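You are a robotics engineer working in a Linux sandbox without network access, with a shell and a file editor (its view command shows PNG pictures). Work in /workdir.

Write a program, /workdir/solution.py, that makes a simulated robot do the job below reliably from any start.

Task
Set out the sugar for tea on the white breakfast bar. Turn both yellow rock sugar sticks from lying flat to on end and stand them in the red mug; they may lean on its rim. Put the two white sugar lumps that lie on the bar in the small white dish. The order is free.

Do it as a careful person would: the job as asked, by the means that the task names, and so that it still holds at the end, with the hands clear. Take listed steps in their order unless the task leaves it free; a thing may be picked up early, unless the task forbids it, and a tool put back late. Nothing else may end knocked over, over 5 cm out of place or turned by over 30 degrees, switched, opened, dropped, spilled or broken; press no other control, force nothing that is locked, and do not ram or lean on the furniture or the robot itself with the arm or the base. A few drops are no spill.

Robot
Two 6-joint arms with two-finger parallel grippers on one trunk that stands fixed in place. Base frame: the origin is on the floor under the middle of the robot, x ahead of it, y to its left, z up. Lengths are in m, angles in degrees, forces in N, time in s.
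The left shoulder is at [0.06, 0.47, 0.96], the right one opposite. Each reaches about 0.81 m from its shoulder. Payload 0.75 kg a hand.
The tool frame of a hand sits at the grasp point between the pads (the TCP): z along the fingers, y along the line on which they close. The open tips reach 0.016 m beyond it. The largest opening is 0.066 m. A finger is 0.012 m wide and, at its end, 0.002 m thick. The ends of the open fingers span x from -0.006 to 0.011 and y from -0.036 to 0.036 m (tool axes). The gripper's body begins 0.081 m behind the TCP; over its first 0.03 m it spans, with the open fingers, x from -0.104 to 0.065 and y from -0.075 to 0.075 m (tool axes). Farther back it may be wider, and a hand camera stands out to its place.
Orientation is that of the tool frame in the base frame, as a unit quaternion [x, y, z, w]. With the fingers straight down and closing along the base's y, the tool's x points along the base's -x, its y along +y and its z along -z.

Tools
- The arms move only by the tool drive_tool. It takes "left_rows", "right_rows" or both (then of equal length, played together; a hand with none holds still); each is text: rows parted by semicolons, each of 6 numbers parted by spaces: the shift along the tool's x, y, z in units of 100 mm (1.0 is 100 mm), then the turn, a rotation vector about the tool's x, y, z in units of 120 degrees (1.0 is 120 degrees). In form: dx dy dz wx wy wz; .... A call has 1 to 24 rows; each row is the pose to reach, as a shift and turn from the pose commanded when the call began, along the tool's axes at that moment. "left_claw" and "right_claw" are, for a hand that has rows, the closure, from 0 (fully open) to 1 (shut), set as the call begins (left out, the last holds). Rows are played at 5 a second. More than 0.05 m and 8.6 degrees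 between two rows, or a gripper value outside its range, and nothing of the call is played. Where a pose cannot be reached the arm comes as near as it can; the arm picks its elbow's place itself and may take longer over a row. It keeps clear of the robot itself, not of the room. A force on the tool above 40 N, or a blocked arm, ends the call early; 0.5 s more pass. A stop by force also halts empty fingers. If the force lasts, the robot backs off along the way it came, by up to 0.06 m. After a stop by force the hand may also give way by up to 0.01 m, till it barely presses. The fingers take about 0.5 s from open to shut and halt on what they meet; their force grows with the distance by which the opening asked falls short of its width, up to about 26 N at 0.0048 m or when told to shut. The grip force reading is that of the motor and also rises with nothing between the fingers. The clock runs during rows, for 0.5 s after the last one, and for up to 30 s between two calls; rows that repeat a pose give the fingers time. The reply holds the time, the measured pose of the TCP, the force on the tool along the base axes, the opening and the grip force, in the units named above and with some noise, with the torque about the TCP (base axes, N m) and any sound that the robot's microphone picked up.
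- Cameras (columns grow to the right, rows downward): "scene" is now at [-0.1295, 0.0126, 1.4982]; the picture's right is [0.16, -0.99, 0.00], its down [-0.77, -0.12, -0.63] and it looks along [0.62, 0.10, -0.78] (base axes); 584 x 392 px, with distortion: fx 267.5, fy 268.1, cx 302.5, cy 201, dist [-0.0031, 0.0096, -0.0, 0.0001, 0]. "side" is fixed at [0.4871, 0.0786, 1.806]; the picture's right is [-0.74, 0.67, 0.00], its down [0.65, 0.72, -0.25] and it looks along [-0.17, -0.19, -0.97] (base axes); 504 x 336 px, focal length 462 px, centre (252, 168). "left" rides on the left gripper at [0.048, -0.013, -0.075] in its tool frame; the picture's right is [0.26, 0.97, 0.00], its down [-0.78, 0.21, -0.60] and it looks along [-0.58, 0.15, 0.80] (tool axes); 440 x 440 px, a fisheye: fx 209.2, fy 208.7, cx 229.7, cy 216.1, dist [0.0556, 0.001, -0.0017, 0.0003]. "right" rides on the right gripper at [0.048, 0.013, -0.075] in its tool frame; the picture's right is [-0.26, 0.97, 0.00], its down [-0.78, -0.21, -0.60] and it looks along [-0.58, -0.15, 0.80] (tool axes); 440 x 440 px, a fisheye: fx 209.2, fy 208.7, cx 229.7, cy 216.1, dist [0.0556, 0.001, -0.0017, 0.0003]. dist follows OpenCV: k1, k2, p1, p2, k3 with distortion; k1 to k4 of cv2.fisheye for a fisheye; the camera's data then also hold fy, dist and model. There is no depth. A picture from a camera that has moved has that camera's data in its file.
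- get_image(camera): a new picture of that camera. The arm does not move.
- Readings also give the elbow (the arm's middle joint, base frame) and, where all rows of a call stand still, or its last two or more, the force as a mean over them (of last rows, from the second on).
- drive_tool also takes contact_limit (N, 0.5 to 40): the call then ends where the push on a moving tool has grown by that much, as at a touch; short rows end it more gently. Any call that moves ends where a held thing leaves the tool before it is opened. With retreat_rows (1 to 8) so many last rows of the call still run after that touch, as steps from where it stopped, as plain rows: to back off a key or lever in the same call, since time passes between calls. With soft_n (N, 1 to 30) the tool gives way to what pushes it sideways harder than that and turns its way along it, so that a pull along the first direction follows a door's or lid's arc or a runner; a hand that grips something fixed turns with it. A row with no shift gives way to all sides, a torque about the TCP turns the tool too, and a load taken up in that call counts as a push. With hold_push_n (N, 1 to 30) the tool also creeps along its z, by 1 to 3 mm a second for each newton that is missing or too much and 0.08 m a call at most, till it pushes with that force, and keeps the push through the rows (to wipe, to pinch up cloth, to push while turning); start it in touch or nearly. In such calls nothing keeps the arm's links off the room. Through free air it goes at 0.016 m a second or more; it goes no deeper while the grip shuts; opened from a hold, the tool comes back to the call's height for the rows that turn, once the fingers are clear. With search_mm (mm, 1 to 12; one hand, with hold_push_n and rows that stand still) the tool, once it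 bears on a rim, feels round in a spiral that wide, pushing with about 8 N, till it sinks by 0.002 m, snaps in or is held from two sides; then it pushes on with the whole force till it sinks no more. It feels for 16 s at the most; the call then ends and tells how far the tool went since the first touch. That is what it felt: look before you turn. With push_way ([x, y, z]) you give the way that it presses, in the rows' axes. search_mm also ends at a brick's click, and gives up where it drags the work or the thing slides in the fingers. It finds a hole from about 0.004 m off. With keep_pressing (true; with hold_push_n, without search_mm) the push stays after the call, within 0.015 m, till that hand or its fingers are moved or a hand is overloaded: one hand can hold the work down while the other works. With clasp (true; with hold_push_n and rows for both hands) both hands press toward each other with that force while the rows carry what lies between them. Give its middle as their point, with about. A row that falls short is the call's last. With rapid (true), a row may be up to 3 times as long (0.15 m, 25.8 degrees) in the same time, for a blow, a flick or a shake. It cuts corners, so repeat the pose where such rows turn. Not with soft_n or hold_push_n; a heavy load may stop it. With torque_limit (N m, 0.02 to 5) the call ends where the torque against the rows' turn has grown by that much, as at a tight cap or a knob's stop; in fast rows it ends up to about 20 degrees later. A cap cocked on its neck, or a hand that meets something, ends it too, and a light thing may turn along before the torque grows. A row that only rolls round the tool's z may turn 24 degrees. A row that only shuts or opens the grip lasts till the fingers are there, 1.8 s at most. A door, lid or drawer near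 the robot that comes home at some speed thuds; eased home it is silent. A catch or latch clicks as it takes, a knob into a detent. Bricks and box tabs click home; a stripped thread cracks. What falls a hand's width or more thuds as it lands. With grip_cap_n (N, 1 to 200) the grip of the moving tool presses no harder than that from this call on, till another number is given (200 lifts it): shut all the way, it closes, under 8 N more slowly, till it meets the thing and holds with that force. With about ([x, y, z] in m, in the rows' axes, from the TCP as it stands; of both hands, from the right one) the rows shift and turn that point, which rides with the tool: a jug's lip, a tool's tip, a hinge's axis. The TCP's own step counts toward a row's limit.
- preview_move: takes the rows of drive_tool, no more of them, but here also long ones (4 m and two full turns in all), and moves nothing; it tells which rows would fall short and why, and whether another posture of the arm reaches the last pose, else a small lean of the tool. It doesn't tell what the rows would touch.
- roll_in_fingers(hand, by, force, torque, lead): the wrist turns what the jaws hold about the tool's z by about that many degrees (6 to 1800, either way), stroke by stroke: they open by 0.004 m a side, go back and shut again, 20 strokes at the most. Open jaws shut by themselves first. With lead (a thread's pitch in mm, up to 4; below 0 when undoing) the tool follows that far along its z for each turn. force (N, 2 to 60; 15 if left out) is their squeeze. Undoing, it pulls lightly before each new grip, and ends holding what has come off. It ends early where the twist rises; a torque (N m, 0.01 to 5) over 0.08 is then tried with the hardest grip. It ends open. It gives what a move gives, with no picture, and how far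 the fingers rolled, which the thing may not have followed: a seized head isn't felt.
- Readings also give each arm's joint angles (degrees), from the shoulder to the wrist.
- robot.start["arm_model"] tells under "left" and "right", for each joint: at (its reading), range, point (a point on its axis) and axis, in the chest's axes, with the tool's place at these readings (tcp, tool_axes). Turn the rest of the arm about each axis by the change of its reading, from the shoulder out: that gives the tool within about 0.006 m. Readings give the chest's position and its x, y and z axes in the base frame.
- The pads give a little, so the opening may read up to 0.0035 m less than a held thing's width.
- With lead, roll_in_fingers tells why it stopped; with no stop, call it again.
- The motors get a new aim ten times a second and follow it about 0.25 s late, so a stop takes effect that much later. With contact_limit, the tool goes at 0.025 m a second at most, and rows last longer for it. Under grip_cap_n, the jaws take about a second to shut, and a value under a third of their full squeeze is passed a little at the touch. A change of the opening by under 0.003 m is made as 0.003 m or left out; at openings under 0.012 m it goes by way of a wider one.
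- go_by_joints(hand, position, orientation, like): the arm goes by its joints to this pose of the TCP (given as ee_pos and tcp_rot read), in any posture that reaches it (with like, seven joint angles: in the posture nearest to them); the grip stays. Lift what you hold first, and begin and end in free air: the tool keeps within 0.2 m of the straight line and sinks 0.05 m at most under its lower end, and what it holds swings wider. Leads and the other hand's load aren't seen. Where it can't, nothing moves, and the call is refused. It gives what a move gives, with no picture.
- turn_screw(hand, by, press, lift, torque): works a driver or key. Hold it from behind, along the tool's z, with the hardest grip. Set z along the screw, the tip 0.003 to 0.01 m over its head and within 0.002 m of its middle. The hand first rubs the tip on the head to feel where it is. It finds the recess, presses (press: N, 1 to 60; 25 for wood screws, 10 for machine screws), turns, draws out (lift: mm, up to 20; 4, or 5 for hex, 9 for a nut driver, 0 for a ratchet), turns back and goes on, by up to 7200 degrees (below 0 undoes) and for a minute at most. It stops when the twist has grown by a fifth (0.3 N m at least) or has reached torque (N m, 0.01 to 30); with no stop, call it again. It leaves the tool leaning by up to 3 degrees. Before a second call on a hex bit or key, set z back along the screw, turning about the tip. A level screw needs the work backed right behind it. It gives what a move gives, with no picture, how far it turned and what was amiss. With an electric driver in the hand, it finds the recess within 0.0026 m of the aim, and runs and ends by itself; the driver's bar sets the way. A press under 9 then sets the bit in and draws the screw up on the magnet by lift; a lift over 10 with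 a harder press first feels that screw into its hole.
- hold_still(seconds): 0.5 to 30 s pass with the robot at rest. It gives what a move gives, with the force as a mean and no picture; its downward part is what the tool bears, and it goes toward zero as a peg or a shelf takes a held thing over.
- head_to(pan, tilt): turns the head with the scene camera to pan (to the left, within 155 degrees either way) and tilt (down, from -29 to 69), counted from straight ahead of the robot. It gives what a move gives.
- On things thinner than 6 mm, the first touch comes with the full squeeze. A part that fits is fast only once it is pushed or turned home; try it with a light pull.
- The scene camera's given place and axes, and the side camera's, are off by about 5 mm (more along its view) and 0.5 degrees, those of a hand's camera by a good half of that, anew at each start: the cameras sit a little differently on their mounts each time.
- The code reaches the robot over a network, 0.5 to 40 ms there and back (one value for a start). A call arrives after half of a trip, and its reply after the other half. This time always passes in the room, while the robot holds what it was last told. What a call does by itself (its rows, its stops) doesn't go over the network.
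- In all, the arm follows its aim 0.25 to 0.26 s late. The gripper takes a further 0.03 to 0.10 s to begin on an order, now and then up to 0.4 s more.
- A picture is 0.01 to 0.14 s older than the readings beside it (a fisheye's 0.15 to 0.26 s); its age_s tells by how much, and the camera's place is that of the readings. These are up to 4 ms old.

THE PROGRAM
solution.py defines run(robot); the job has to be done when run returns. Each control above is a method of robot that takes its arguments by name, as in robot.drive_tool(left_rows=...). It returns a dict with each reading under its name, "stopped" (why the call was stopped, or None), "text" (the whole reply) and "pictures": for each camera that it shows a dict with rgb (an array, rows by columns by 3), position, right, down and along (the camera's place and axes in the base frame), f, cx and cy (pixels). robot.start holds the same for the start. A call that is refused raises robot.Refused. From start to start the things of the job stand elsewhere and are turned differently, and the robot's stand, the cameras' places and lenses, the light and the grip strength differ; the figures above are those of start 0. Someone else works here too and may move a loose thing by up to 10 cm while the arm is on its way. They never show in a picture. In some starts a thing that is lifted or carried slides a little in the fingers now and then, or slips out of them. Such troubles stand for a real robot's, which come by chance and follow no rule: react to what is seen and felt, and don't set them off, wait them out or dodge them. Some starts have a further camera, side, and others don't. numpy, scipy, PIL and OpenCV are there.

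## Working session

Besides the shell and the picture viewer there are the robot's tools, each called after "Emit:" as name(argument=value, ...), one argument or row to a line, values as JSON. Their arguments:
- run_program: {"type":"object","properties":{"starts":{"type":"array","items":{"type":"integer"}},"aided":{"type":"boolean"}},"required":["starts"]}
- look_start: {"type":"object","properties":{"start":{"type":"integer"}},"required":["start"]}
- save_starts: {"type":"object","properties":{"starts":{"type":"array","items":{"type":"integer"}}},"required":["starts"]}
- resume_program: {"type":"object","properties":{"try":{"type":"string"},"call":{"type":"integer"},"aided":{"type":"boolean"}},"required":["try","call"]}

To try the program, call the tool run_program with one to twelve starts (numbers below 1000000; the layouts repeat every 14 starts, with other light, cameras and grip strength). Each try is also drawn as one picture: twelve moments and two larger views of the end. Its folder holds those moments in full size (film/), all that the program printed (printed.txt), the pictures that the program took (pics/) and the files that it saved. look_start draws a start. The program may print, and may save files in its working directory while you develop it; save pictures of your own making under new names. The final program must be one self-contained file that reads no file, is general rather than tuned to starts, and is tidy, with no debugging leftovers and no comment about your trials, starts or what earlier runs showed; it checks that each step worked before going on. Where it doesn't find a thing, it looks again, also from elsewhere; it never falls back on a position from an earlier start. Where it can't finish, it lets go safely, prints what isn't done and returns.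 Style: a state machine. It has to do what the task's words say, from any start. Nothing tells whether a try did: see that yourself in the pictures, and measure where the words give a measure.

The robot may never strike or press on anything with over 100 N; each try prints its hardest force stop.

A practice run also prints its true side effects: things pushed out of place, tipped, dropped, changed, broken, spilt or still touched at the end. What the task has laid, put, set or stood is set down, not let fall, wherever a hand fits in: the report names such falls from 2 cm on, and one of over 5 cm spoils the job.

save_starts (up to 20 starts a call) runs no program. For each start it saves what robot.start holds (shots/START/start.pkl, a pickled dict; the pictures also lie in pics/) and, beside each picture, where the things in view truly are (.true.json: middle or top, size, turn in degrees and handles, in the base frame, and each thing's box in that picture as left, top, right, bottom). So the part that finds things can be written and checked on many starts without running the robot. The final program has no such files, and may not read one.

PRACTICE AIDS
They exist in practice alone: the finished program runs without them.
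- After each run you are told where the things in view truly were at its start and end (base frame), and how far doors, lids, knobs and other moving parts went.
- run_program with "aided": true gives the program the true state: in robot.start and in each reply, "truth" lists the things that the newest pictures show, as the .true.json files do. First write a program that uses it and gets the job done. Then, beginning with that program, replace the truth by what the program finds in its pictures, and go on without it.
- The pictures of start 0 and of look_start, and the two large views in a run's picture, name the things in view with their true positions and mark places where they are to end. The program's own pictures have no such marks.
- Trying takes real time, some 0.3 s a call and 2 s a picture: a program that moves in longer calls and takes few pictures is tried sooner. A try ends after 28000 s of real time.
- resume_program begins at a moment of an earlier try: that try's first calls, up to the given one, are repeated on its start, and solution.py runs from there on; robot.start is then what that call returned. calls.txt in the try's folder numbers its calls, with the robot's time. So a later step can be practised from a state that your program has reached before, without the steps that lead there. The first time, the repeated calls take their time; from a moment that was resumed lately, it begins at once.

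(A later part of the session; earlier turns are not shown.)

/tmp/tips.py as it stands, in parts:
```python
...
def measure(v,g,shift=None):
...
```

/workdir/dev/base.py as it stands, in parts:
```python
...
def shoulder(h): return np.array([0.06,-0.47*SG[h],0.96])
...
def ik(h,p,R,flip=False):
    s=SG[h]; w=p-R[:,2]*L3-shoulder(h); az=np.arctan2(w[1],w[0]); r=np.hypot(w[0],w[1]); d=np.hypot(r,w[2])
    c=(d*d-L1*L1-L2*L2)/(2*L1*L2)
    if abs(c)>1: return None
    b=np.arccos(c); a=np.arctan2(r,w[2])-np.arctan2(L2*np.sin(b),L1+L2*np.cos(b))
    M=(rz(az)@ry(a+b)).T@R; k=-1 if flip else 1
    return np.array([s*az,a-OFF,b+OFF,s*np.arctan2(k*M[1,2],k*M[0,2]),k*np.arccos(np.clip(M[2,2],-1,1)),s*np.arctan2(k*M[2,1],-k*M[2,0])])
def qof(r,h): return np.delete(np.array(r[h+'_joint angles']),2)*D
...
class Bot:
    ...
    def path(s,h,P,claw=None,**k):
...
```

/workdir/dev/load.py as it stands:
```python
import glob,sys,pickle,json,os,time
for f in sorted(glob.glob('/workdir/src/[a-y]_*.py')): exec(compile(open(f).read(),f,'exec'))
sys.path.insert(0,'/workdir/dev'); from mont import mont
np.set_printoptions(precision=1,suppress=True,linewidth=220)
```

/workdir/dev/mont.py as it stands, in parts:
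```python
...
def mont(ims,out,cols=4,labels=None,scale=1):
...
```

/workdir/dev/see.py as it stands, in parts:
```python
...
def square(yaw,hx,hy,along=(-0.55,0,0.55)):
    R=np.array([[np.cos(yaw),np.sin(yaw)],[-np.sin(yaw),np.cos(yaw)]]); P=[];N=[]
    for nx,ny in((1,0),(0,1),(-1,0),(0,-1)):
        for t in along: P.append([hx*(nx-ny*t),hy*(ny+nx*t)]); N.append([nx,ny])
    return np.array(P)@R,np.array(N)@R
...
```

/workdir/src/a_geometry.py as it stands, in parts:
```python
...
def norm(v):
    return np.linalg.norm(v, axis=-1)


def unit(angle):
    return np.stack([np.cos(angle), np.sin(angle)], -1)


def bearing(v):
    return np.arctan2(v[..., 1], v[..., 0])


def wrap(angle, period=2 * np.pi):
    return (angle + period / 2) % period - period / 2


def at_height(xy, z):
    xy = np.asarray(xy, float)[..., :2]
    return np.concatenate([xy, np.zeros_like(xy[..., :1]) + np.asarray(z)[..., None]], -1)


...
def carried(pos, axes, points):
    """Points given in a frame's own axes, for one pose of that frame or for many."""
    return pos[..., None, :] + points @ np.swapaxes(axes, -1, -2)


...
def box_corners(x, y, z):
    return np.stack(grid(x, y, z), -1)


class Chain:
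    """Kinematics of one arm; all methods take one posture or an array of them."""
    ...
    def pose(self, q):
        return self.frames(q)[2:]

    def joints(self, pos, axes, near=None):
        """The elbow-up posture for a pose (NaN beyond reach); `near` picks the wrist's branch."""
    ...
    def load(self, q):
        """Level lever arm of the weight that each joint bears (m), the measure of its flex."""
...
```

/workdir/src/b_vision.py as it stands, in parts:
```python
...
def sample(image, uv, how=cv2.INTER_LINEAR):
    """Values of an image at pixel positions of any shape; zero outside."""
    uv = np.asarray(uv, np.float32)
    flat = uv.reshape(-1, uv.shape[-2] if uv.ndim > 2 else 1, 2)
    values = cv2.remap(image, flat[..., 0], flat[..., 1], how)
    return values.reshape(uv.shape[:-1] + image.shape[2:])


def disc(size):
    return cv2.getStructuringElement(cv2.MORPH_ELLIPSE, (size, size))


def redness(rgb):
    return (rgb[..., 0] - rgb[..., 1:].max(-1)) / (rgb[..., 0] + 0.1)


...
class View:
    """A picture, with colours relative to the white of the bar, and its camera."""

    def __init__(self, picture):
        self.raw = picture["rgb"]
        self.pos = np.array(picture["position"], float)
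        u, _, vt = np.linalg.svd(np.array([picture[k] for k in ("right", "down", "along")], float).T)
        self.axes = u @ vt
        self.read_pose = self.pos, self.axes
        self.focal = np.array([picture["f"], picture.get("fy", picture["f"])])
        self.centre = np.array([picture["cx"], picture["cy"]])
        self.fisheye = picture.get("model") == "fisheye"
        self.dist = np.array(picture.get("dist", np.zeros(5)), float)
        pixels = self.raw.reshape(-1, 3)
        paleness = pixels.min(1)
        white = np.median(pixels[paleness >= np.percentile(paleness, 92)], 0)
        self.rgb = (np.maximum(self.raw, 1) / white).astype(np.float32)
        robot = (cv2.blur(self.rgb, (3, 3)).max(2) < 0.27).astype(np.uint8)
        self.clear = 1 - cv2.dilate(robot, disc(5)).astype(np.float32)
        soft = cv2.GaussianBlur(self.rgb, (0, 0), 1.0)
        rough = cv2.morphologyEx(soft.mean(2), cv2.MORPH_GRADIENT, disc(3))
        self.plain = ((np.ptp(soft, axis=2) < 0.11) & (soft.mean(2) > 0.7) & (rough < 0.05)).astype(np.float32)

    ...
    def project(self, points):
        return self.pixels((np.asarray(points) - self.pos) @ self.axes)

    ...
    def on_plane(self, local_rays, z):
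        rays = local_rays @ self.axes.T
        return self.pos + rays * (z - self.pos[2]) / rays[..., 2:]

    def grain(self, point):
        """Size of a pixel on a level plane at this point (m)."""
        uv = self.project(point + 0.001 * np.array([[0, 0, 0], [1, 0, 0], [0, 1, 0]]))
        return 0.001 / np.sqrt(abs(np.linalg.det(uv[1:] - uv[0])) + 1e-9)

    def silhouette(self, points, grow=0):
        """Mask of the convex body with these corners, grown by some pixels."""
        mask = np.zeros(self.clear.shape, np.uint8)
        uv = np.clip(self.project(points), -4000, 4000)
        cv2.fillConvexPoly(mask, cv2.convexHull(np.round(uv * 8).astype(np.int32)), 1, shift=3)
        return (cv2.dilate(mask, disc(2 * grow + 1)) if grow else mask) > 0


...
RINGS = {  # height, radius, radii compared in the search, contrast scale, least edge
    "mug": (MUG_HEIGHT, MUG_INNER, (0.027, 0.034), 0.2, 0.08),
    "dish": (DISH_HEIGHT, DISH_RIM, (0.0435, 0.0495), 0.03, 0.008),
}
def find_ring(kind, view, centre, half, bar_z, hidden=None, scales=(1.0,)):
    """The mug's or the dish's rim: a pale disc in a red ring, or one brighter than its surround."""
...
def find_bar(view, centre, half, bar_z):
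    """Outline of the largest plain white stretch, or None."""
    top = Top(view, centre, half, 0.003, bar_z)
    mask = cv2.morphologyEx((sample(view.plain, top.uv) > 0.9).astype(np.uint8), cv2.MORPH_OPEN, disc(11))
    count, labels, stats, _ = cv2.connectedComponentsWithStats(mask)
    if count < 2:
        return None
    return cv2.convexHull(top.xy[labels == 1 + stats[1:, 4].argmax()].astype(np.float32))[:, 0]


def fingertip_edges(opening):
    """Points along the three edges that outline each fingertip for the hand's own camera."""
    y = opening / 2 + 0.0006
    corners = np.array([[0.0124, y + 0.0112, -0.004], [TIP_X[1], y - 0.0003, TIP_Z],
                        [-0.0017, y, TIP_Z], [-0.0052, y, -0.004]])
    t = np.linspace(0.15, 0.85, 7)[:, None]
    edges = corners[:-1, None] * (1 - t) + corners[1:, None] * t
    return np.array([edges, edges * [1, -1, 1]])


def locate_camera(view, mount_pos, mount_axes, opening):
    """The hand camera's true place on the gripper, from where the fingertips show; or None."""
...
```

```bash
cd /workdir; cat > src/c_world.py <<'EOF'

# ---------------------------------------------------------------- the map

HANDS = ("left", "right")
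BAR_HEIGHT = 0.895
WORK_CENTRE, WORK_HALF = np.array([0.52, 0.0]), 0.40
LEVELS = {"mug": MUG_HEIGHT, "dish": DISH_HEIGHT, "lump": LUMP_HEIGHT, "stick": SUGAR_SIDE / 2}
HANDLE_WAYS = np.arange(36) * 10 * DEG

# Layout of the filter's state. An arm has joint offsets, flex, passing errors and a camera shift.
ARM_SLOT, HEAD_SLOT, BAR_SLOT, THING_SLOT = {"left": 0, "right": 19}, 38, 44, 45
PASSING_SIGMA = np.array([0.08, 0.15, 0.15, 0.3, 0.3, 0.3]) * DEG
ARM_SIGMA = np.r_[np.array([0.6, 0.8, 0.9, 2.2, 1.7, 3.5, 1.0, 1.5, 4.0, 4.0]) * DEG, PASSING_SIGMA, [0.003] * 3]
HEAD_SIGMA = np.r_[0.005, 0.005, 0.008, [0.5 * DEG] * 3]


@dataclass(eq=False)
class Thing:
    """`place` is lost, bar, hand or home; at home, `rest` holds its points from the vessel's foot."""
    kind: str
    slot: int
    place: str = "lost"
    rest: np.ndarray = None
    failures: int = 0


def jacobian(function, x, step=1e-5):
    value = function(x)
    return value, np.stack([(function(x + d) - value) / step for d in step * np.eye(len(x))], -1)


def circle(centre, radius, count=16):
    return centre + at_height(radius * unit(np.arange(count) * 2 * np.pi / count), 0.0)


class World:
    """Kalman filter over the things' places, the bar's height and the errors of arms and cameras."""

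    def __init__(self, chains):
        self.chains = chains
        kinds = ("mug", "dish", "lump", "lump", "stick", "stick")
        self.things = [Thing(kind, THING_SLOT + 3 * i) for i, kind in enumerate(kinds)]
        self.mug, self.dish, self.pieces = self.things[0], self.things[1], self.things[2:]
        sigma = np.r_[ARM_SIGMA, ARM_SIGMA, HEAD_SIGMA, 0.005, np.zeros(3 * len(kinds))]
        self.x, self.cov = np.zeros(len(sigma)), np.diag(sigma ** 2)
        self.x[BAR_SLOT] = BAR_HEIGHT
        self.last_posture = {}
        self.handle_doubt = np.zeros(len(HANDLE_WAYS))
        self.outline = None

    @property
    def bar_z(self):
        return self.x[BAR_SLOT]

    def xy(self, thing):
        return self.x[thing.slot:thing.slot + 2].copy()

    def yaw(self, thing):
        return self.x[thing.slot + 2]

    def foot(self, thing):
        return at_height(self.xy(thing), self.bar_z)

    def vessel(self, piece):
        return self.mug if piece.kind == "stick" else self.dish

    def placed(self, kind=None, place="bar"):
        return [t for t in self.things if t.place == place and kind in (None, t.kind)]

    def stick_points(self, stick):
        """Sugar end, neck and handle end of a stick that lies on the bar or stands in the mug."""
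        if stick.place == "home":
            return self.foot(self.mug) + stick.rest
        along = np.array([-SUGAR_LENGTH / 2, SUGAR_LENGTH / 2, HANDLE_END])[:, None]
        return at_height(self.xy(stick) + unit(self.yaw(stick)) * along, self.bar_z + SUGAR_SIDE / 2)

    def handle_points(self, ways):
        shape = np.stack([MUG_HANDLE[:, 0], 0 * MUG_HANDLE[:, 0], MUG_HANDLE[:, 1]], -1)
        return carried(self.foot(self.mug), rot(2, ways), shape)

    def handle_ways(self):
        return HANDLE_WAYS[self.handle_doubt < self.handle_doubt.min() + 0.45]

    def margin_on_bar(self, xy):
        """How far inside the bar's outline these places lie (m)."""
        edges = np.roll(self.outline, -1, 0) - self.outline
        inward = edges[:, ::-1] * [-1, 1] / norm(edges)[:, None]
        return ((np.asarray(xy)[..., None, :2] - self.outline) * inward).sum(-1).min(-1)

    def joint_error(self, hand, q, x=None):
        """True joint angles less read ones."""
        own = (self.x if x is None else x)[ARM_SLOT[hand]:]
        error = np.zeros_like(q) + own[:6] + own[10:16]
        error[..., 1:5] += own[6:10] * self.chains[hand].load(q)
        return error

    def set_camera(self, view, x):
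        """Give the view the pose that its camera has under the state x."""
        if view.hand is None:
            pos, axes = view.read_pose
            view.pos = pos + axes @ x[HEAD_SLOT:HEAD_SLOT + 3]
            view.axes = axes @ Rotation.from_rotvec(x[HEAD_SLOT + 3:HEAD_SLOT + 6]).as_matrix()
        else:
            pos, axes = self.chains[view.hand].pose(view.posture + self.joint_error(view.hand, view.posture, x))
            shift = x[ARM_SLOT[view.hand] + 16:][:3]
            view.pos, view.axes = pos + axes @ (view.mount[0] + shift), axes @ view.mount[1]

    def loosen(self, slots, sigma, keep=0.0):
        """Forget all but the share `keep` of what is known about these entries."""
        self.x[slots] *= keep
        self.cov[slots] *= keep
        self.cov[:, slots] *= keep
        self.cov[slots, slots] += (1 - keep ** 2) * np.square(sigma)

    def put(self, thing, xy, yaw=0.0, sigma=0.02):
        """Enter a thing anew. For mug and dish the third entry corrects the radius."""
        ring = thing.kind in RINGS
        self.loosen(thing.slot + np.arange(3), [sigma, sigma, 0.0004 if ring else 0.3])
        self.x[thing.slot:thing.slot + 3] = *xy[:2], 0.0 if ring else yaw
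        thing.place = "bar"
        if thing is self.mug:
            self.handle_doubt[:] = 0

    def absorb(self, misfit):
        """Iterated update on residuals in standard deviations; outliers weigh less."""
        x = self.x
        for turn in range(4):
            r, slope = jacobian(misfit, x)
            weight = 1 / np.hypot(1, r / 2.5) if turn else np.ones(len(r))
            r, slope = r * weight, slope * weight[:, None]
            gain = np.linalg.solve(slope @ self.cov @ slope.T + np.eye(len(r)), slope @ self.cov).T
            x = self.x - gain @ (r + slope @ (self.x - x))
        cov = self.cov - gain @ slope @ self.cov
        self.x, self.cov = x, (cov + cov.T) / 2

    def misfit(self, view, pairs, x):
        self.set_camera(view, x)
        parts = []
        for thing, seen in pairs:
            xy, third, z = x[thing.slot:thing.slot + 2], x[thing.slot + 2], x[BAR_SLOT] + LEVELS[thing.kind]
            centre, outline = (view.on_plane(rays, z)[..., :2] - xy for rays in (seen.centre, seen.outline))
            if thing.kind in RINGS:
                sigma = (0.0002 + 0.3 * seen.grain) * np.sqrt(len(outline) / 6)
                parts.append((norm(outline) - RINGS[thing.kind][1] - third) / sigma)
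            elif thing.kind == "lump":
                turn = wrap(bearing(outline[0] - outline[1]) - third, np.pi / 2)
                parts += [centre / (0.0003 + 0.4 * seen.grain), [turn / (0.03 + 60 * seen.grain)]]
            else:
                sigma = (0.0003 + 0.3 * seen.grain) * np.sqrt(len(outline) / 2 + 1)
                parts += [centre / (0.0008 + 0.6 * seen.grain + 0.001 * view.slant(at_height(seen.xy, z))),
                          outline @ unit(third + np.pi / 2) / sigma]
                if seen.end is not None:
                    length = (view.on_plane(seen.end, z)[:2] - xy) @ unit(third)
                    parts.append([(length - HANDLE_END) / (0.001 + seen.grain)])
        return np.concatenate(parts)

    def innovation(self, view, things, rays):
        """How far these rays miss the things' middles, and the covariance of that."""
        def miss(x):
            self.set_camera(view, x)
            return np.concatenate([view.on_plane(ray, x[BAR_SLOT] + LEVELS[t.kind])[:2] - x[t.slot:t.slot + 2]
                                   for t, ray in zip(things, rays)])

        r, slope = jacobian(miss, self.x)
        self.set_camera(view, self.x)
        return r, slope @ self.cov @ slope.T

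    def body(self, thing):
        """Convex parts that make up a thing, each as a set of points."""
        if thing.kind == "stick":
            end, neck, tip = self.stick_points(thing)
            cube = box_corners(*[[-1, 1]] * 3)
            return [np.r_[end + 0.008 * cube, neck + 0.008 * cube], np.r_[neck + 0.002 * cube, tip + 0.002 * cube]]
        foot = self.foot(thing)
        if thing is self.mug:
            return [np.r_[circle(foot, MUG_OUTER), circle(foot + UP * MUG_HEIGHT, MUG_OUTER)]]
        return [np.r_[circle(foot, DISH_FLAT + 0.004), circle(foot + UP * DISH_HEIGHT, DISH_RIM)]]

    def hidden(self, view, kind):
        """Pixels in which another thing shows rather than one of this kind."""
        covers = {"mug": [], "dish": self.placed("mug"), "stick": self.placed("mug"),
                  "lump": self.placed("mug") + self.placed("dish")}[kind]
        mask = view.held.copy()
        for thing in covers + self.placed("stick", "home") * (kind != "mug"):
            for part in self.body(thing):
                mask |= view.silhouette(part, 2)
        return mask

    def detect(self, view, kind, centre, half, scales=(1.0,)):
        hidden = self.hidden(view, kind)
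        if kind in RINGS:
            found = find_ring(kind, view, centre, half, self.bar_z, hidden, scales)
        else:
            found = (find_lumps if kind == "lump" else find_sticks)(view, centre, half, self.bar_z, hidden)
        return [s for s in found if s.sure and view.resolves(kind, at_height(s.xy, self.bar_z + LEVELS[kind]))]

    def in_view(self, view, thing):
        """Whether the thing would have to show in this picture if it were where the map has it."""
        middle = self.foot(thing) + UP * LEVELS[thing.kind]
        radius = {"mug": MUG_INNER, "dish": DISH_RIM, "lump": 0.018, "stick": 0.03}[thing.kind]
        free = sample(view.clear * ~self.hidden(view, thing.kind), view.project(circle(middle, radius)))
        return view.resolves(thing.kind, middle) and free.mean() > (0.7 if thing.kind in RINGS else 0.95)

    def match(self, view):
        """The largest set of sightings near the things' places that one camera pose explains."""
        options, rough = [], False
        for thing in self.placed():
            middle = self.foot(thing) + UP * LEVELS[thing.kind]
            if not view.resolves(thing.kind, middle):
                continue
            spread = np.sqrt(self.innovation(view, [thing], [(middle - view.pos) @ view.axes])[1].trace())
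            rough |= spread > 0.008
            found = self.detect(view, thing.kind, middle[:2], min(0.008 + 2.5 * spread, 0.07),
                                (0.9, 0.95, 1.0, 1.05, 1.1) if spread > 0.008 else (1.0,))
            options += [(thing, seen) for seen in sorted(found, key=lambda s: norm(s.xy - middle[:2]))[:2]
                        if thing.kind != "stick" or np.cos(seen.yaw - self.yaw(thing)) > 0.95]
        if not options:
            return [], False
        r, cov = self.innovation(view, [t for t, _ in options], [s.centre for _, s in options])
        cov += np.diag(np.repeat([0.001 + 0.6 * s.grain + 0.002 * (t.kind == "stick") for t, s in options], 2) ** 2)

        def merit(chosen):
            pairs = itertools.combinations([options[i] for i in chosen], 2)
            if any(a is b or (a.kind == b.kind and norm(s.xy - t.xy) < 0.008) for (a, s), (b, t) in pairs):
                return -np.inf
            rows = np.array([2 * i + k for i in chosen for k in (0, 1)], int)
            return 16 * len(chosen) - r[rows] @ np.linalg.solve(cov[np.ix_(rows, rows)], r[rows])

        subsets = (c for n in range(7) for c in itertools.combinations(range(len(options)), n))
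        return [options[i] for i in max(subsets, key=merit)], rough

    def discover(self, view, seen):
        """Enter sightings that no known thing explains as things that were lost or have moved."""
        moved = []
        for kind in LEVELS:
            wanted = [t for t in self.things if t.kind == kind and t not in seen and (
                t.place == "lost" or (t.place == "bar" and (kind != "lump" or self.in_view(view, t))))]
            if not wanted:
                continue
            centre, half = WORK_CENTRE, WORK_HALF
            if view.hand is not None:
                centre, half = view.pos[:2] + view.axes[:2, 2] * 0.1, 0.22
            for found in sorted(self.detect(view, kind, centre, half), key=lambda s: -s.score):
                others = [t for t in self.placed(kind) if t not in wanted]
                explained = any(norm(self.xy(t) - found.xy) < 0.013 for t in others)
                if wanted and not explained and self.margin_on_bar(found.xy) > -0.02:
                    thing = min(wanted, key=lambda t: norm(self.xy(t) - found.xy) if t.place == "bar" else 0.13)
                    wanted.remove(thing)
                    self.put(thing, found.xy, found.yaw)
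                    self.absorb(lambda x: self.misfit(view, [(thing, found)], x))
                    self.set_camera(view, self.x)
                    moved.append(thing)
        return moved

    def carve_handle(self, view):
        """Rule out the ways in which the mug's handle would show where nothing red is."""
        uv = view.project(self.handle_points(HANDLE_WAYS))
        red = cv2.dilate((redness(view.rgb) > 0.2).astype(np.float32), disc(5))
        free = view.clear * ~self.hidden(view, "dish")
        self.handle_doubt += (sample(free * (1 - red), uv) > 0.5).mean(1)

    def observe(self, view):
        """Refine the map with one picture; returns the things seen and those found somewhere new."""
        if view.hand is not None:
            slot = ARM_SLOT[view.hand]
            travel = norm(view.posture - self.last_posture.get(view.hand, np.inf))
            self.loosen(slot + np.arange(10, 16), PASSING_SIGMA, 0.97 * np.exp(-travel / (60 * DEG)))
            self.last_posture[view.hand] = view.posture
            if view.opening > MAX_OPENING - 0.002 and self.cov[slot + 18, slot + 18] > 0.0006 ** 2:
                place = locate_camera(view, *view.mount, view.opening)
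                if place is not None:
                    self.absorb(lambda x: (view.mount[0] + x[slot + 16:slot + 19] - place) / [0.0005, 0.0004, 0.0007])
        self.set_camera(view, self.x)
        prior = self.x, self.cov
        for _ in range(2):
            pairs, rough = self.match(view)
            if pairs:
                self.x, self.cov = prior
                self.absorb(lambda x: self.misfit(view, pairs, x))
                self.set_camera(view, self.x)
            if not rough:
                break
        seen = [thing for thing, _ in pairs]
        moved = self.discover(view, seen) if seen or view.hand is None or not rough else []
        if self.mug in seen + moved:
            self.carve_handle(view)
        return seen + moved, moved
EOF
python3 - <<'EOF'
import re
p='/workdir/src/b_vision.py'; s=open(p).read()
s=s.replace('''    def __init__(self, picture):
        self.raw = picture["rgb"]
''','''    def __init__(self, picture, hand=None, posture=None, tool=None, opening=None):
        self.raw, self.hand, self.posture, self.opening = picture["rgb"], hand, posture, opening
''')
s=s.replace('''        self.read_pose = self.pos, self.axes
''','''        self.read_pose = self.pos, self.axes
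        self.mount = tool and ((self.pos - tool[0]) @ tool[1], tool[1].T @ self.axes)
        self.held = np.zeros(self.raw.shape[:2], bool)
''')
s=s.replace('''    def silhouette(self, points, grow=0):''','''    def slant(self, point):
        """Tangent of the angle between the vertical and the line of sight."""
        return norm(point[:2] - self.pos[:2]) / max(self.pos[2] - point[2], 1e-3)

    def resolves(self, kind, point):
        """Whether a thing of this kind at this point is in the picture, near and steep enough to measure."""
        uv = self.project(point)
        inside = (uv > 0).all() and (uv < self.raw.shape[1::-1]).all() and (point - self.pos) @ self.axes[:, 2] > 0
        return inside and self.slant(point) < 1.7 and self.grain(point) < (0.0042 if self.hand is None else 0.0025)

    def silhouette(self, points, grow=0):''')
open(p,'w').write(s)
EOF
cat > dev/t_world.py <<'EOF'
exec(open('/workdir/dev/load.py').read())
def truth_xy(T):
    out=[]
    for t in T:
        if 'centre' not in t: continue
        k=t['name'].split()[-1]; p=np.array(t['centre'][:2])
        if k=='mug': p=p-unit(t['yaw']*DEG)*0.0195
        if k=='stick': p=p+unit((t['yaw']+90)*DEG)*0.0385
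        out.append((k,p,t['yaw']))
    return out
for run in sys.argv[1:]:
    log=pickle.load(open(f'runs/{run}/log.pkl','rb')); s=log[0][1]; T=truth_xy(s['truth']); TP=pickle.load(open(f'runs/{run}/true.pkl','rb')); k=0
    W=World({h:Chain(s['arm_model'][h],s['chest position']) for h in HANDS})
    for e in log:
        if e[0]!='pic' or e[1]=='side': continue
        t0=time.time()
        if e[1]=='scene':
            v=View(e[2]); W.outline=find_bar(v,WORK_CENTRE,WORK_HALF+0.1,W.bar_z); seen,moved=W.observe(v)
            for t in W.things: print(t.kind,t.place,min(((W.xy(t)-p)*1000 for kk,p,_ in T if kk==t.kind),key=norm))
            print('handle',W.handle_ways()/DEG,[y for kk,_,y in T if kk=='mug'],time.time()-t0); continue
        h=e[1]; r=e[4]; p=np.array(r[h+'_ee_pos']); R=Rotation.from_quat(r[h+'_tcp_rot']).as_matrix(); ch=W.chains[h]
        q=ch.joints(p,R,np.delete(r[h+'_joint angles'],2)*DEG); v=View(e[2],h,q,(p,R),r[h+'_grip_width'])
        W.set_camera(v,W.x); before=v.pos.copy(); bz=W.bar_z
        seen,moved=W.observe(v); tp=TP[k]; k+=1
        v0=View(e[2]); ct=tp['pt']+tp['Rt']@v.mount[0]
        off=np.mean([min((W.xy(t)-p for kk,p,_ in T if kk==t.kind),key=norm) for t in W.things if t.place=='bar'],0); off=np.r_[off,W.bar_z-.895]
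        print(k,''.join(t.kind[0] if t in seen else '?' if W.in_view(v,t) else '-' for t in W.things),[t.kind for t in moved],'step',(v.pos-before)*1000,'err',(v.pos-off-ct)*1000,'sd',tp['sd'][:3]*1000,'off',off*1000,'%.1fs'%(time.time()-t0))
    print(W.x[19:35]/DEG,W.x[35:38]*1000,'handle',W.handle_ways()/DEG)
    for t in W.things: print(t.kind,t.place,min(((W.xy(t)-p)*1000 for kk,p,_ in T if kk==t.kind),key=norm),W.yaw(t)*1000 if t.kind in RINGS else W.yaw(t)/DEG)
EOF
export OMP_NUM_THREADS=1; python3 dev/t_world.py 004_start13
```

```text
mug bar [-13.8   6.6]
dish bar [-13.9  -0.8]
lump bar [-11.   -0.1]
lump bar [-11.9   1.6]
stick bar [-11.3   4.9]
stick bar [-9.2  2.6]
handle [  0.  10.  20. 120. 130. 140. 150. 160. 170. 180. 190. 300. 310. 320. 330. 340. 350.] [5.0] 3.401765823364258
1 m--?ss [] step [1.4 6.3 1.5] err [14.2  6.5  4. ] sd [2.7 1.9 3.8] off [-12.3  -2.1  -4.2] 3.2s
2 m--?ss [] step [ 2.   0.6 -2.3] err [ 2.2  1.2 -3.5] sd [4.  4.8 4.4] off [-11.5  -1.5  -5.9] 2.7s
3 ---lss [] step [ 0.  -0.2 -0.6] err [18.1 -8.3 -9.9] sd [8.3 5.4 8.3] off [-10.9   0.1  -7. ] 1.2s
4 -dlls? [] step [-0.3  1.2 -0.3] err [ 9.1 -5.5 -3.3] sd [4.  3.7 3.2] off [-9.8  1.6 -5.8] 1.4s
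5 m--ls- [] step [-0.1 -0.7  1. ] err [7.1 2.9 0.5] sd [2.  1.6 1.8] off [-7.6  1.5 -4.2] 1.2s
6 md---s [] step [ 1.5 -0.2 -1.2] err [ 4.   3.4 -0. ] sd [3.  1.2 0.7] off [-3.6  3.8 -4.4] 1.0s
7 m--lss [] step [1.4 0.4 0.5] err [-6.7 -4.8 -8.9] sd [4.3 6.9 4.4] off [-4.5  3.5 -5.2] 1.2s
8 -dllss [] step [ 0.2  0.6 -0.6] err [ 5.3 -3.4 -4.7] sd [5.2 3.8 5.8] off [-4.2  3.4 -5. ] 1.2s
9 ---?ss [] step [0.  0.5 0.3] err [-2.1 -0.7 -8.7] sd [3.4 5.9 4. ] off [-3.9  3.5 -4.7] 1.5s
10 --ll-s [] step [-0.8  0.3 -1.2] err [ 4.7  4.8 -0.8] sd [11.5  6.   8.2] off [-3.6  4.4 -4.9] 1.4s
11 ---lss [] step [ 0.5 -0.1  0.4] err [11.2 -5.6 -5.8] sd [7.5 5.6 8.2] off [-3.4  4.5 -5. ] 1.4s
12 mdlls- [] step [ 0.3  0.7 -1.5] err [ 4.7  2.7 -0.8] sd [1.9 1.4 0.4] off [-0.1  5.8 -5.1] 1.6s
13 -dll?? [] step [ 1.  -0.1  0.7] err [10.2 -8.1 -2.8] sd [12.7 11.6  9.7] off [-0.1  5.8 -5.1] 1.4s
14 mdll-s [] step [-1.4  0.4 -0.7] err [1.6 3.7 1.9] sd [2.5 1.5 0.9] off [-0.3  5.8 -5.2] 1.3s
15 md??-- [] step [-0.2  0.8 -0.4] err [5.3 1.1 1.7] sd [3.5 3.  2.1] off [ 0.2  5.8 -5.2] 1.8s
16 --l?-s [] step [ 1.1 -0.4 -0.1] err [-7.6 -1.2 -6.8] sd [4.5 4.8 3.2] off [ 0.1  5.7 -5.1] 2.0s
17 -dllss [] step [-0.4  0.  -0.4] err [ 0.5  0.2 -1.7] sd [3.4 3.2 2.9] off [ 0.2  6.  -5.3] 1.4s
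18 m--?-s [] step [ 0.9 -0.2 -0.8] err [3.2 1.8 2.9] sd [7.8 5.4 1.8] off [ 0.6  6.2 -5.4] 1.9s
19 -dll-- [] step [-0.2 -0.2  0.1] err [ 1.2 -0.2  0.1] sd [1.4 1.1 0.9] off [ 0.6  6.2 -5.7] 1.3s
20 -dll-- [] step [-0.1 -0.7  1.8] err [-2.4 -1.6 -1.5] sd [4.6 5.8 2.1] off [ 0.9  6.4 -5.4] 1.3s
21 -dll-- [] step [-0.2 -0.   0.8] err [-2.6 -0.7 -1.3] sd [2.8 3.7 1.8] off [ 1.   6.6 -4.8] 1.3s
22 -dll-- [] step [-0.2 -0.  -0. ] err [-2.6 -0.7 -1.3] sd [1.8 0.8 1.7] off [ 1.   6.5 -4.7] 1.5s
23 ---lss [] step [ 0.2  0.7 -0.8] err [ 1.7 -0.3 -3.9] sd [3.  2.  3.2] off [ 1.   6.5 -4.6] 1.3s
24 mdll?s [] step [ 0.1 -0.2 -0.9] err [1.  0.9 0.4] sd [1.6 1.2 1.1] off [ 1.   6.4 -4.8] 1.2s
25 -dllss [] step [-0.6  0.1  0.7] err [ 1.7 -0.5 -2.4] sd [3.7 3.1 4.8] off [ 0.9  6.3 -4.7] 1.2s
26 m--?-s [] step [ 1.   0.1 -1.3] err [1.8 2.4 3.8] sd [3.9 1.  2.7] off [ 1.   6.4 -4.7] 1.8s
[ 0.2  0.8 -0.7  2.  -1.1 -5.6 -0.1 -0.1  1.6  2.7 -0.   0.1  0.   0.  -0.1  0. ] [-0.5 -2.9 -0.9] handle [ 0. 10.]
mug bar [4.2 7.2] 0.8185088900347423
dish bar [-1.4  5.6] 0.01914438430508103
lump bar [-1.   5.1] 53.085279877922076
lump bar [-0.2  6.3] 31.369000438899228
stick bar [2.3 7.6] 113.02966037431172
stick bar [2.4 6.8] 354.1400604345899
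```

```bash
cd /workdir; export OMP_NUM_THREADS=1; (python3 dev/t_world.py 004_start0 > /tmp/a.txt &  python3 dev/t_world.py 004_start10 > /tmp/b.txt; wait); cut -c1-150 /tmp/a.txt /tmp/b.txt | sed 's/ sd .* off/ off/'
```

```text
mug lost [-486.9  238.5]
dish bar [-2.8 -2. ]
lump bar [-2.  -1.3]
lump bar [-2.4 -1.9]
stick bar [ 0.3 -0.8]
stick lost [-397.5  115.3]
handle [  0.  10.  20.  30.  40.  50.  60.  70.  80.  90. 100. 110. 120. 130. 140. 150. 160. 170. 180. 190. 200. 210. 220. 230. 240. 250. 260. 270. 28
1 ---ls- [] step [-2.8  1.7 -0.1] err [-5.5 -0.1  1.2] off [ 0.1 -0.2  0.8] 2.6s
2 --llss ['stick'] step [ 0.4  0.3 -0.6] err [-5.7 -1.5 -5.4] off [ 0.4 -0.   1. ] 3.1s
3 ---lss [] step [-0.  -0.6  0.5] err [-6.6  1.  -9.4] off [0.4 0.1 0.1] 1.8s
4 --llss [] step [ 0.1 -0.2  0.2] err [-6.  -0.9 -1.2] off [0.  0.2 0.3] 1.5s
5 --ll-s [] step [-1.1  0.1  0.3] err [-5.3  0.2  2.6] off [-0.9 -0.8 -0.5] 1.7s
6 -d-lss [] step [ 0.8 -0.6 -1.7] err [-4.4 -1.6 -2.8] off [-1.4 -0.2 -1.8] 2.5s
7 ---lss [] step [-0.  -0.1  0.8] err [5.  1.7 1.7] off [-1.2 -0.3 -1.9] 1.8s
8 -dllss [] step [ 0.6  0.1 -1.5] err [-4.7  1.7  0.7] off [-2.1 -1.  -2.9] 1.7s
9 ---lss [] step [-0.2 -0.  -0.3] err [-2.9 -1.3 -5.1] off [-1.9 -0.7 -3.5] 1.6s
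10 --lls- [] step [ 0.  -0.3  0.4] err [ 2.4 -0.9 -0. ] off [-2.  -0.6 -3.4] 1.6s
11 ---lss [] step [ 0.2  0.3 -0.1] err [-3.2  0.8 -7.8] off [-2.2 -0.7 -3.3] 1.8s
12 -dl--s [] step [ 0.5 -0.5  0.3] err [1.9 2.2 2.2] off [-2.5 -0.5 -3.1] 1.7s
13 --lls- [] step [-0.   0.2  0.1] err [ 4.3 -1.5  1.1] off [-2.4 -0.5 -3.1] 1.9s
14 -d-lss [] step [ 0.1 -0.3 -0.3] err [1.9 0.2 3.4] off [-2.5 -0.6 -3.2] 1.7s
15 -d--ss [] step [ 0.  -0.2  0.6] err [1.4 0.7 3.6] off [-2.9 -0.7 -2.8] 1.5s
16 --llss [] step [ 0.2  0.3 -0.1] err [-1.7  2.7  0.2] off [-2.5 -0.5 -2.8] 1.8s
17 -dllss [] step [-0.3 -0.1  1.1] err [1.3 2.3 2.2] off [-2.2 -0.3 -2.1] 1.7s
18 ---lss [] step [ 0.   0.3 -0.3] err [-5.8 -4.5 -3.5] off [-2.4 -0.2 -2.1] 1.6s
19 -dll-- [] step [-0.2 -0.3  0.4] err [-1.3  1.7  2. ] off [-2.4 -0.2 -2.2] 1.2s
20 -d-l-s [] step [ 0.4  0.2 -0.5] err [ 0.7 -0.3  0.9] off [-1.9  0.2 -2.1] 1.7s
21 -dl--- [] step [-0.3  0.1  0.8] err [1.3 0.4 3. ] off [-1.9  0.3 -2.2] 1.2s
22 -dl--- [] step [ 0.2 -0.2 -0.1] err [0.5 0.6 2.7] off [-1.8  0.2 -2.2] 1.2s
23 -?ll-? [] step [-0.2  0.2 -0.4] err [-0.3 -0.6  4. ] off [-1.8  0.1 -2.2] 1.8s
24 -dllss [] step [ 0.3 -0.1 -0.3] err [-2.1  1.7  2. ] off [-1.9  0.2 -2.4] 1.6s
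25 -dllss [] step [-0.2 -0.3  0.3] err [-0.4 -1.9 -0.4] off [-2.   0.2 -2.2] 1.6s
26 ---ls- [] step [-0.3  0.7 -0.1] err [ 1.9 -1.4 -3.1] off [-2.1  0.1 -2.2] 1.7s
[-0.3  0.2 -0.1  0.5  1.2 -0.9  0.   0.   0.6  0.5  0.  -0.  -0.   0.1 -0.   0. ] [-3.8  0.4 -0.2] handle [  0.  10.  20.  30.  40.  50.  60.  70.  80
mug lost [-486.9  238.5] 0.0
dish bar [-2.6  0.6] 0.2209045922813
lump bar [-2.9  0.2] 10.206080425605524
lump bar [-2.6 -0.4] 27.70001977379024
stick bar [-0.7  0. ] 358.7673082184241
stick bar [-1.7  0.2] 180.25682418603674
mug lost [-518.   256.2]
dish bar [1.1 0.5]
lump bar [4.2 0.5]
lump bar [2.2 1.5]
stick bar [3.  1.3]
stick bar [3.9 1.8]
handle [  0.  10.  20.  30.  40.  50.  60.  70.  80.  90. 100. 110. 120. 130. 140. 150. 160. 170. 180. 190. 200. 210. 220. 230. 240. 250. 260. 270. 28
1 ---lss [] step [-2.  -3.7  4.1] err [-10.4   2.3   1.6] off [ 2.2 -0.1  0.9] 2.6s
2 ---lss [] step [-0.  -1.5  2.2] err [-5.4 -2.3 -4.6] off [ 1.3 -1.8 -0.1] 2.1s
3 ---lss [] step [-0.  -0.2  0.3] err [-7.7  2.5 -7.5] off [ 2.1 -1.5 -0.4] 1.4s
4 ---l-s [] step [ 0.   0.1 -0.2] err [-16.3   2.4  -8.8] off [ 2.1 -1.8 -0.3] 1.5s
5 ---lss [] step [-0.2 -0.8  0.7] err [-6.8  1.9  3.5] off [ 2.8 -2.1 -0.9] 1.4s
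6 -dllss [] step [ 1.3  0.9 -1.3] err [-2.3  0.3  1.6] off [ 3.7 -2.3 -0.1] 2.3s
7 ---lss [] step [-0.2 -0.2  0.8] err [-8.3  2.8 -6.9] off [ 4.3 -2.4 -0.7] 1.2s
8 --llss [] step [ 0.4  0.2 -0.6] err [-8.5  2.7 -1.5] off [ 4.5 -2.7 -1.4] 1.7s
9 ---l-s [] step [-0.2 -0.3 -0.2] err [-11.    6.9  -0.1] off [ 4.3 -2.7 -1.4] 1.6s
10 -d-l-s [] step [ 0.4  0.  -0.1] err [-1.9  0.5  1.4] off [ 4.1 -2.7 -1.4] 1.6s
11 ---lss [] step [-0.3  0.1 -0. ] err [-8.   0.9 -5.9] off [ 4.1 -2.6 -1.4] 1.3s
12 -dlls- [] step [ 0.3 -0.5  0.5] err [-1.4  0.3  1.9] off [ 3.6 -2.6 -1.1] 1.6s
13 -d-l-s [] step [ 0.2 -0.3  0.2] err [-4.4 -0.5 -4.6] off [ 2.9 -2.7 -1.6] 1.6s
14 -dllss [] step [-0.3 -0.3 -0.7] err [-1.8  1.2  3.5] off [ 2.8 -2.8 -1.8] 1.5s
15 -dlls- [] step [ 0.1 -0.1  0.2] err [-1.4  1.4  3.4] off [ 2.5 -2.8 -1.4] 1.6s
16 -dllss [] step [ 0.1 -0.   0.5] err [-1.5  1.6  2.1] off [ 2.5 -3.  -1.6] 1.5s
17 -dllss [] step [-0.3  0.1  0.1] err [-1.2 -0.2  1.2] off [ 2.5 -3.  -1.1] 1.5s
18 -d-lss [] step [-0.3  0.3 -0.7] err [ 1.9 -0.5  4. ] off [ 2.3 -3.6 -1.1] 1.3s
19 -dll-- [] step [ 0.  -0.5  0.5] err [0.2 2.  3.2] off [ 2.3 -3.7 -1.2] 1.6s
20 -dllss [] step [0.1 0.2 0.2] err [ 1.3 -1.2  1.9] off [ 2.7 -3.3 -0.9] 1.4s
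21 -dll-- [] step [ 0.3 -0.6  0.2] err [-0.6  2.3  1.3] off [ 2.4 -3.7 -1.1] 1.4s
22 -dlls- [] step [-0.5  0.2  0.9] err [-1.6  2.4  1.3] off [ 2.5 -3.7 -0.9] 1.5s
23 ---lss [] step [ 0.1  0.1 -0.6] err [-5.4  0.6  2.7] off [ 2.5 -3.7 -0.9] 1.6s
24 --l-ss [] step [ 0.1 -0.1 -0.3] err [-4.1  2.8  0.9] off [ 2.5 -3.6 -1.1] 1.5s
25 -dll-s [] step [-0.2 -0.2  0.2] err [0.4 0.6 3. ] off [ 2.6 -3.7 -1. ] 1.5s
26 -d-?ss [] step [ 0.5  0.6 -0.7] err [-4.3 -2.9  0.6] off [ 2.6 -3.8 -0.9] 1.6s
[-0.2 -0.1  0.1 -0.8  0.6 -0.4  0.2  0.1  0.4  0.3  0.   0.1  0.   0.  -0.1 -0. ] [ 2.4 -0.6 -6.9] handle [  0.  10.  20.  30.  40.  50.  60.  70.  80
mug lost [-518.   256.2] 0.0
dish bar [ 2.6 -5. ] 0.43279475881103124
lump bar [ 3.3 -2.7] 7.941734021131279
lump bar [ 2.1 -4. ] 71.35598993354853
stick bar [ 2.4 -3.6] 179.73818795585973
stick bar [ 2.6 -3.6] 337.8412894812042
```

```bash
cd /workdir; export OMP_NUM_THREADS=1; cat > /tmp/t2.py <<'EOF'
exec(open('/workdir/dev/load.py').read())
ims=[]
for run in ['004_start0','004_start10','004_start13']:
    log=pickle.load(open(f'runs/{run}/log.pkl','rb')); s=log[0][1]
    W=World({h:Chain(s['arm_model'][h],s['chest position']) for h in HANDS})
    e=[e for e in log if e[0]=='pic' and e[1]=='scene'][0]
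    v=View(e[2]); W.outline=find_bar(v,WORK_CENTRE,WORK_HALF+0.1,W.bar_z)
    im=v.raw.copy(); cv2.polylines(im,[v.project(at_height(W.outline,.895)).astype(np.int32)],True,(0,255,0)); ims.append(im[40:300,120:480])
    for f in find_ring('mug',v,WORK_CENTRE,WORK_HALF,.895): print(f.score,f.xy*1000,f.sure,len(f.outline),W.margin_on_bar(f.xy)*1000)
mont(ims,'/tmp/m.png',2,scale=2)
EOF
python3 /tmp/t2.py
```

```text
0.5386159420013428 [ 492. -242.] True 33 -43.67662620496172
0.6284095644950867 [ 525.8 -256.9] True 35 -60.63354401901688
0.539910614490509 [ 519.  -275.1] True 34 29.800818061468277
```

View /tmp/m.png

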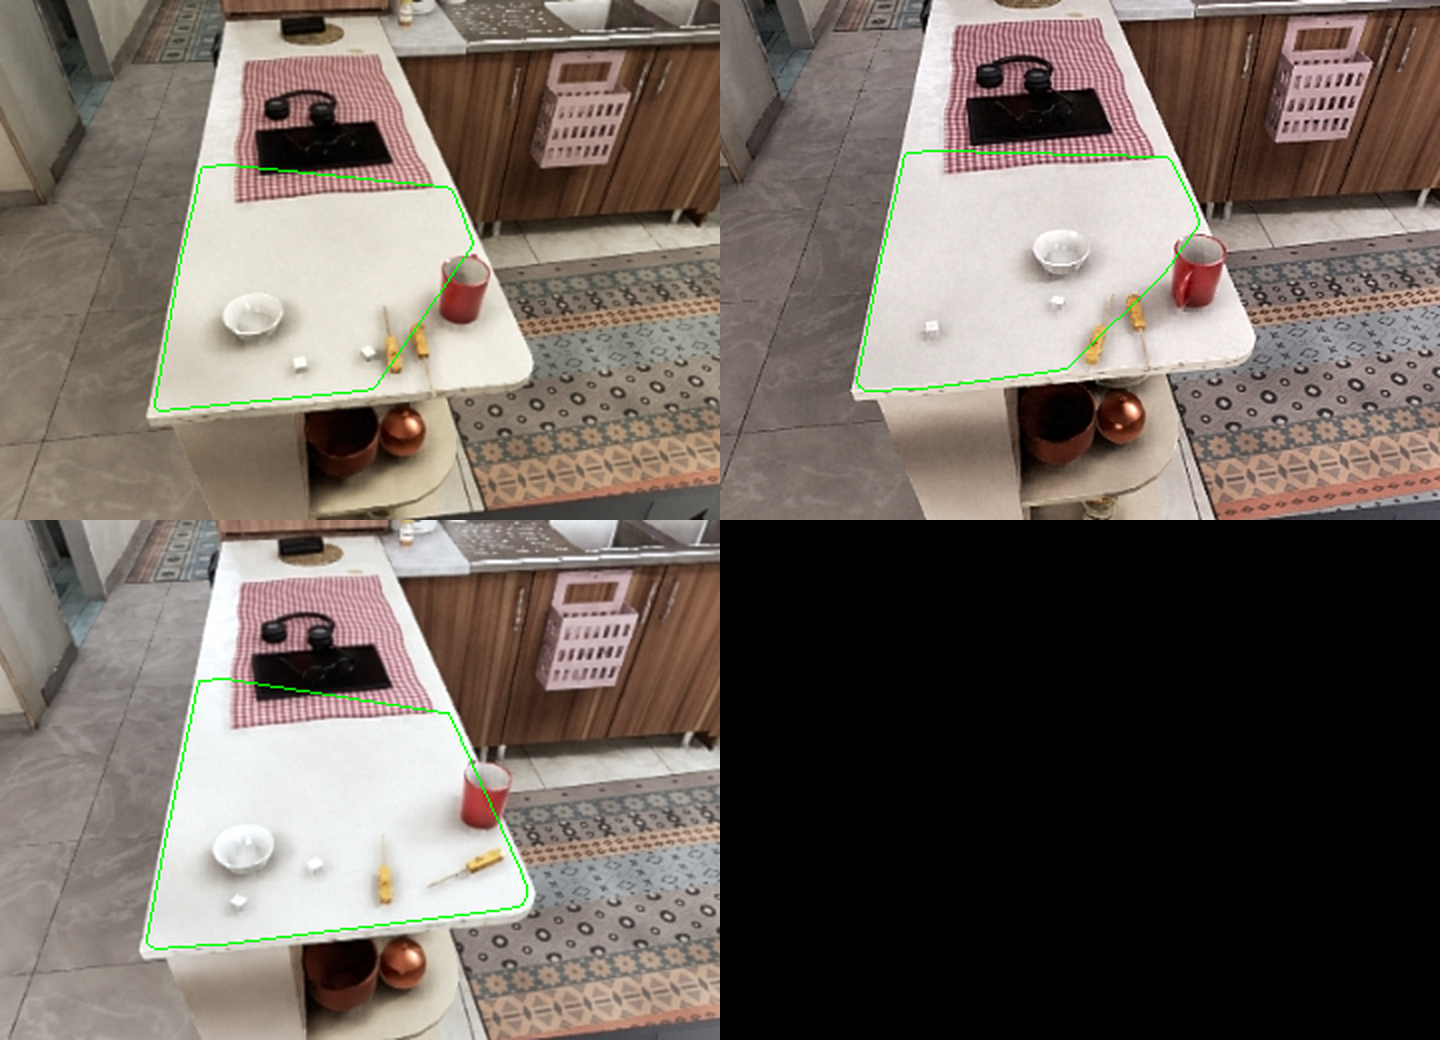

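```bash
cd /workdir; python3 - <<'EOF'
p='/workdir/src/b_vision.py'; s=open(p).read()
old=s[s.index('    mask = cv2.morphologyEx((sample(view.plain, top.uv) > 0.9)'):s.index('def fingertip_edges')]
new='''    plain = (sample(view.plain, top.uv) > 0.9).astype(np.uint8)
    broad = cv2.morphologyEx(plain, cv2.MORPH_OPEN, disc(11)) > 0
    if not broad.any():
        return None
    labels = cv2.connectedComponents(cv2.morphologyEx(plain, cv2.MORPH_CLOSE, disc(7)))[1]
    bar = broad & (labels == np.bincount(labels[broad]).argmax())
    return cv2.convexHull(top.xy[bar].astype(np.float32))[:, 0]


'''
s=s.replace(old,new); open(p,'w').write(s)
EOF
python3 /tmp/t2.py
python3 - <<'EOF'
import pickle,sys
sys.path.insert(0,'/workdir/dev')
from base import *
log=pickle.load(open('/workdir/runs/004_start13/log.pkl','rb'))
n=0
for e in log:
    if e[0]=='move' and e[2]=='right':
        r,h,old,P=e[1:]
        qc=ik(h,*P[-1]); qo=ik(h,*old); qm=qof(r,h)
        print(len(P),'d',((qc-qo)/D).round(1),'err',((qm-qc)/D).round(2),'r',np.hypot(*(P[-1][0]-shoulder(h))[:2]).round(2))
print(r['text'])
EOF
```

```text
0.5386159420013428 [ 492. -242.] True 33 76.04699618404284
0.6284095644950867 [ 525.8 -256.9] True 35 61.05793090682749
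0.539910614490509 [ 519.  -275.1] True 34 29.800818061468277
12 d [-72.2 -28.3  20.7  -0.    7.  -72.1] err [-0.67  0.6  -0.07  0.9  -0.04 -0.37] r 0.21
17 d [ 62.7  15.7   2.1 -11.3 -43.1 -36.9] err [-0.32 -0.49 -0.44  0.45  0.54  0.  ] r 0.39
11 d [  8.9  15.  -22.    9.7  34.6  58.5] err [-0.2  -0.78  0.52 -0.52 -0.18 -0.25] r 0.37
6 d [ -5.2  -7.4  17.    8.4 -19.7   6.1] err [ 0.02  1.05 -0.46 -0.22  0.45 -0.35] r 0.37
6 d [  6.8  15.3 -18.7  -7.3   9.6 -14.4] err [-0.15 -0.46  0.54  0.06 -0.46  0.19] r 0.43
6 d [ -7.2 -11.    6.3 -11.2  -6.4 -25.1] err [-0.12  1.27 -0.49  0.26  0.12 -0.24] r 0.41
16 d [  -9.3   17.9  -18.9   14.4   -5.3 -113.2] err [-0.01 -0.51  0.65  0.19  0.08  0.05] r 0.52
22 d [ 10.4 -15.5  18.8  -1.9   4.2 159.1] err [-0.17  1.17 -0.14  0.06 -0.1  -0.17] r 0.42
8 d [  6.7  19.3 -26.7  -1.4  17.8 -25.5] err [-0.3  -0.22  0.01 -0.02  0.08 -0.11] r 0.47
7 d [  4.4 -17.8  30.9  -8.3 -25.1  26.2] err [-0.34  1.37 -0.45  0.15  0.4  -0.67] r 0.43
19 d [ -10.8   29.5  -46.3   -3.5    4.2 -139.1] err [ 0.03 -0.35  0.38  0.18 -0.04  0.12] r 0.6
21 d [  1.3 -37.4  52.1  15.9   5.7 136.5] err [-0.04  1.14 -0.3  -0.01 -0.2  -0.19] r 0.36
22 d [-11.9  35.4 -44.8   9.5 -13.4 140.4] err [-0.04  0.19 -0.78 -0.03  1.    0.02] r 0.6
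18 d [  15.8  -12.9   12.4   -5.4   14.4 -105.5] err [-0.32  1.84 -0.51  0.16 -0.07  0.08] r 0.5
24 d [  -6.4  -13.    19.2  -17.2  -16.3 -180.8] err [-0.02  1.26 -0.06  0.   -0.1  -0.05] r 0.48
2 d [0. 0. 0. 0. 0. 0.] err [-0.02  1.16  0.14  0.1  -0.1  -0.05] r 0.48
6 d [  4.8  -0.8   8.  -14.5  -6.4  -6.8] err [-0.24  1.02  0.18  0.06 -0.22  0.01] r 0.48
24 d [  6.6  14.1 -22.9  27.3  18.1 181.1] err [-0.1  -0.05 -0.17 -0.48  0.32 -0.5 ] r 0.51
10 d [ 1.9  4.1 -6.7  8.   5.3 52.8] err [-0.22  0.05 -0.4  -0.55  0.35 -0.22] r 0.52
12 d [-16.3   1.1   5.2   7.9 -23.2  51.1] err [ 0.05 -0.23 -0.3  -0.21  0.15 -0.3 ] r 0.58
24 d [ -10.8   -1.8   -2.1  -14.5   12.3 -196.9] err [ 0.05  1.62  0.45  0.05 -0.3   0.17] r 0.54
10 d [ -3.1  -0.5  -0.6  -4.2   3.6 -57.4] err [-0.1   2.04 -0.33  0.47  0.32  0.2 ] r 0.53
24 d [ 17.4  -6.2  15.8   9.9 -23.4 203.1] err [-0.31  1.98 -0.97 -0.2   0.74 -0.36] r 0.55
3 d [0. 0. 0. 0. 0. 0.] err [-0.21  1.98 -0.77 -0.1   0.64 -0.26] r 0.55
7 d [  2.1  26.  -45.4  10.9  23.6  26.8] err [-0.23 -0.21  0.39 -0.3  -0.19 -0.21] r 0.63
9 d [ 11.9   0.7  -1.1 -33.1   7.  -17.1] err [-0.03  0.45 -0.48 -0.16  0.38  0.06] r 0.61
6 d [  2.3 -10.1  15.   -7.2  -7.5  24.4] err [-0.02  1.95 -0.34 -0.2   0.05 -0.09] r 0.59
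24 d [ -25.2   -5.9    6.5   19.1   23.8 -186.3] err [-0.14  2.08 -0.9  -0.01  0.07  0.1 ] r 0.48
24 d [  4.5 -15.3  29.1  21.4 -36.3 153.6] err [-0.23  1.42 -0.12 -0.14 -0.04 -0.25] r 0.5
12 d [ -1.6   9.8 -16.3  -8.3  11.9  71.6] err [-0.07 -0.35  0.17 -0.02  0.05 -0.24] r 0.52
24 d [  -9.7   10.1  -16.9   -1.     8.9 -202.5] err [ 0.03 -0.24  0.14  0.12  0.14  0.39] r 0.55
13 d [ -4.    4.2  -7.   -0.4   3.7 -84.4] err [-0.03  0.15 -0.53  0.35  0.33  0.08] r 0.56
time: 112.8
left_ee_pos: [0.2485, 0.5524, 1.1462]
left_tcp_rot: [-0.001, 1.0, -0.012, -0.002]
left_contact_force: [0.8, 0.9, -0.1]
left_mean force: [0.65, -0.07, 0.11]
left_wrist_torque: [0.02, 0.05, 0.02]
left_grip_width: 0.0659
left_finger_force: 0.1
left_joint angles: [-24.8, -26.0, 0.0, 98.5, 1.2, 108.2, -24.3]
left_elbow: [-0.0109, 0.437, 1.2561]
right_ee_pos: [0.5555, -0.2048, 1.0499]
right_tcp_rot: [0.951, -0.267, 0.019, -0.151]
right_contact_force: [-24.4, -9.7, -11.5]
right_mean force: [-24.93, -10.35, -10.92]
right_wrist_torque: [0.12, -0.36, -0.14]
right_grip_width: 0.0659
right_finger_force: 0.1
right_joint angles: [24.0, 36.4, 0.0, 39.2, 11.9, 91.3, -123.1]
right_elbow: [0.267, -0.378, 1.1659]
right joints allow a turn about the tool's z of: [290.0, -50.0]
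chest position: [0.0, -0.0001, 0.9603]
chest axes: [[1.0, 0.0, 0.0], [0.0, 1.0, 0.0], [0.0, 0.0, 1.0]]
head pan, tilt: [-7.0, 45.0]
```

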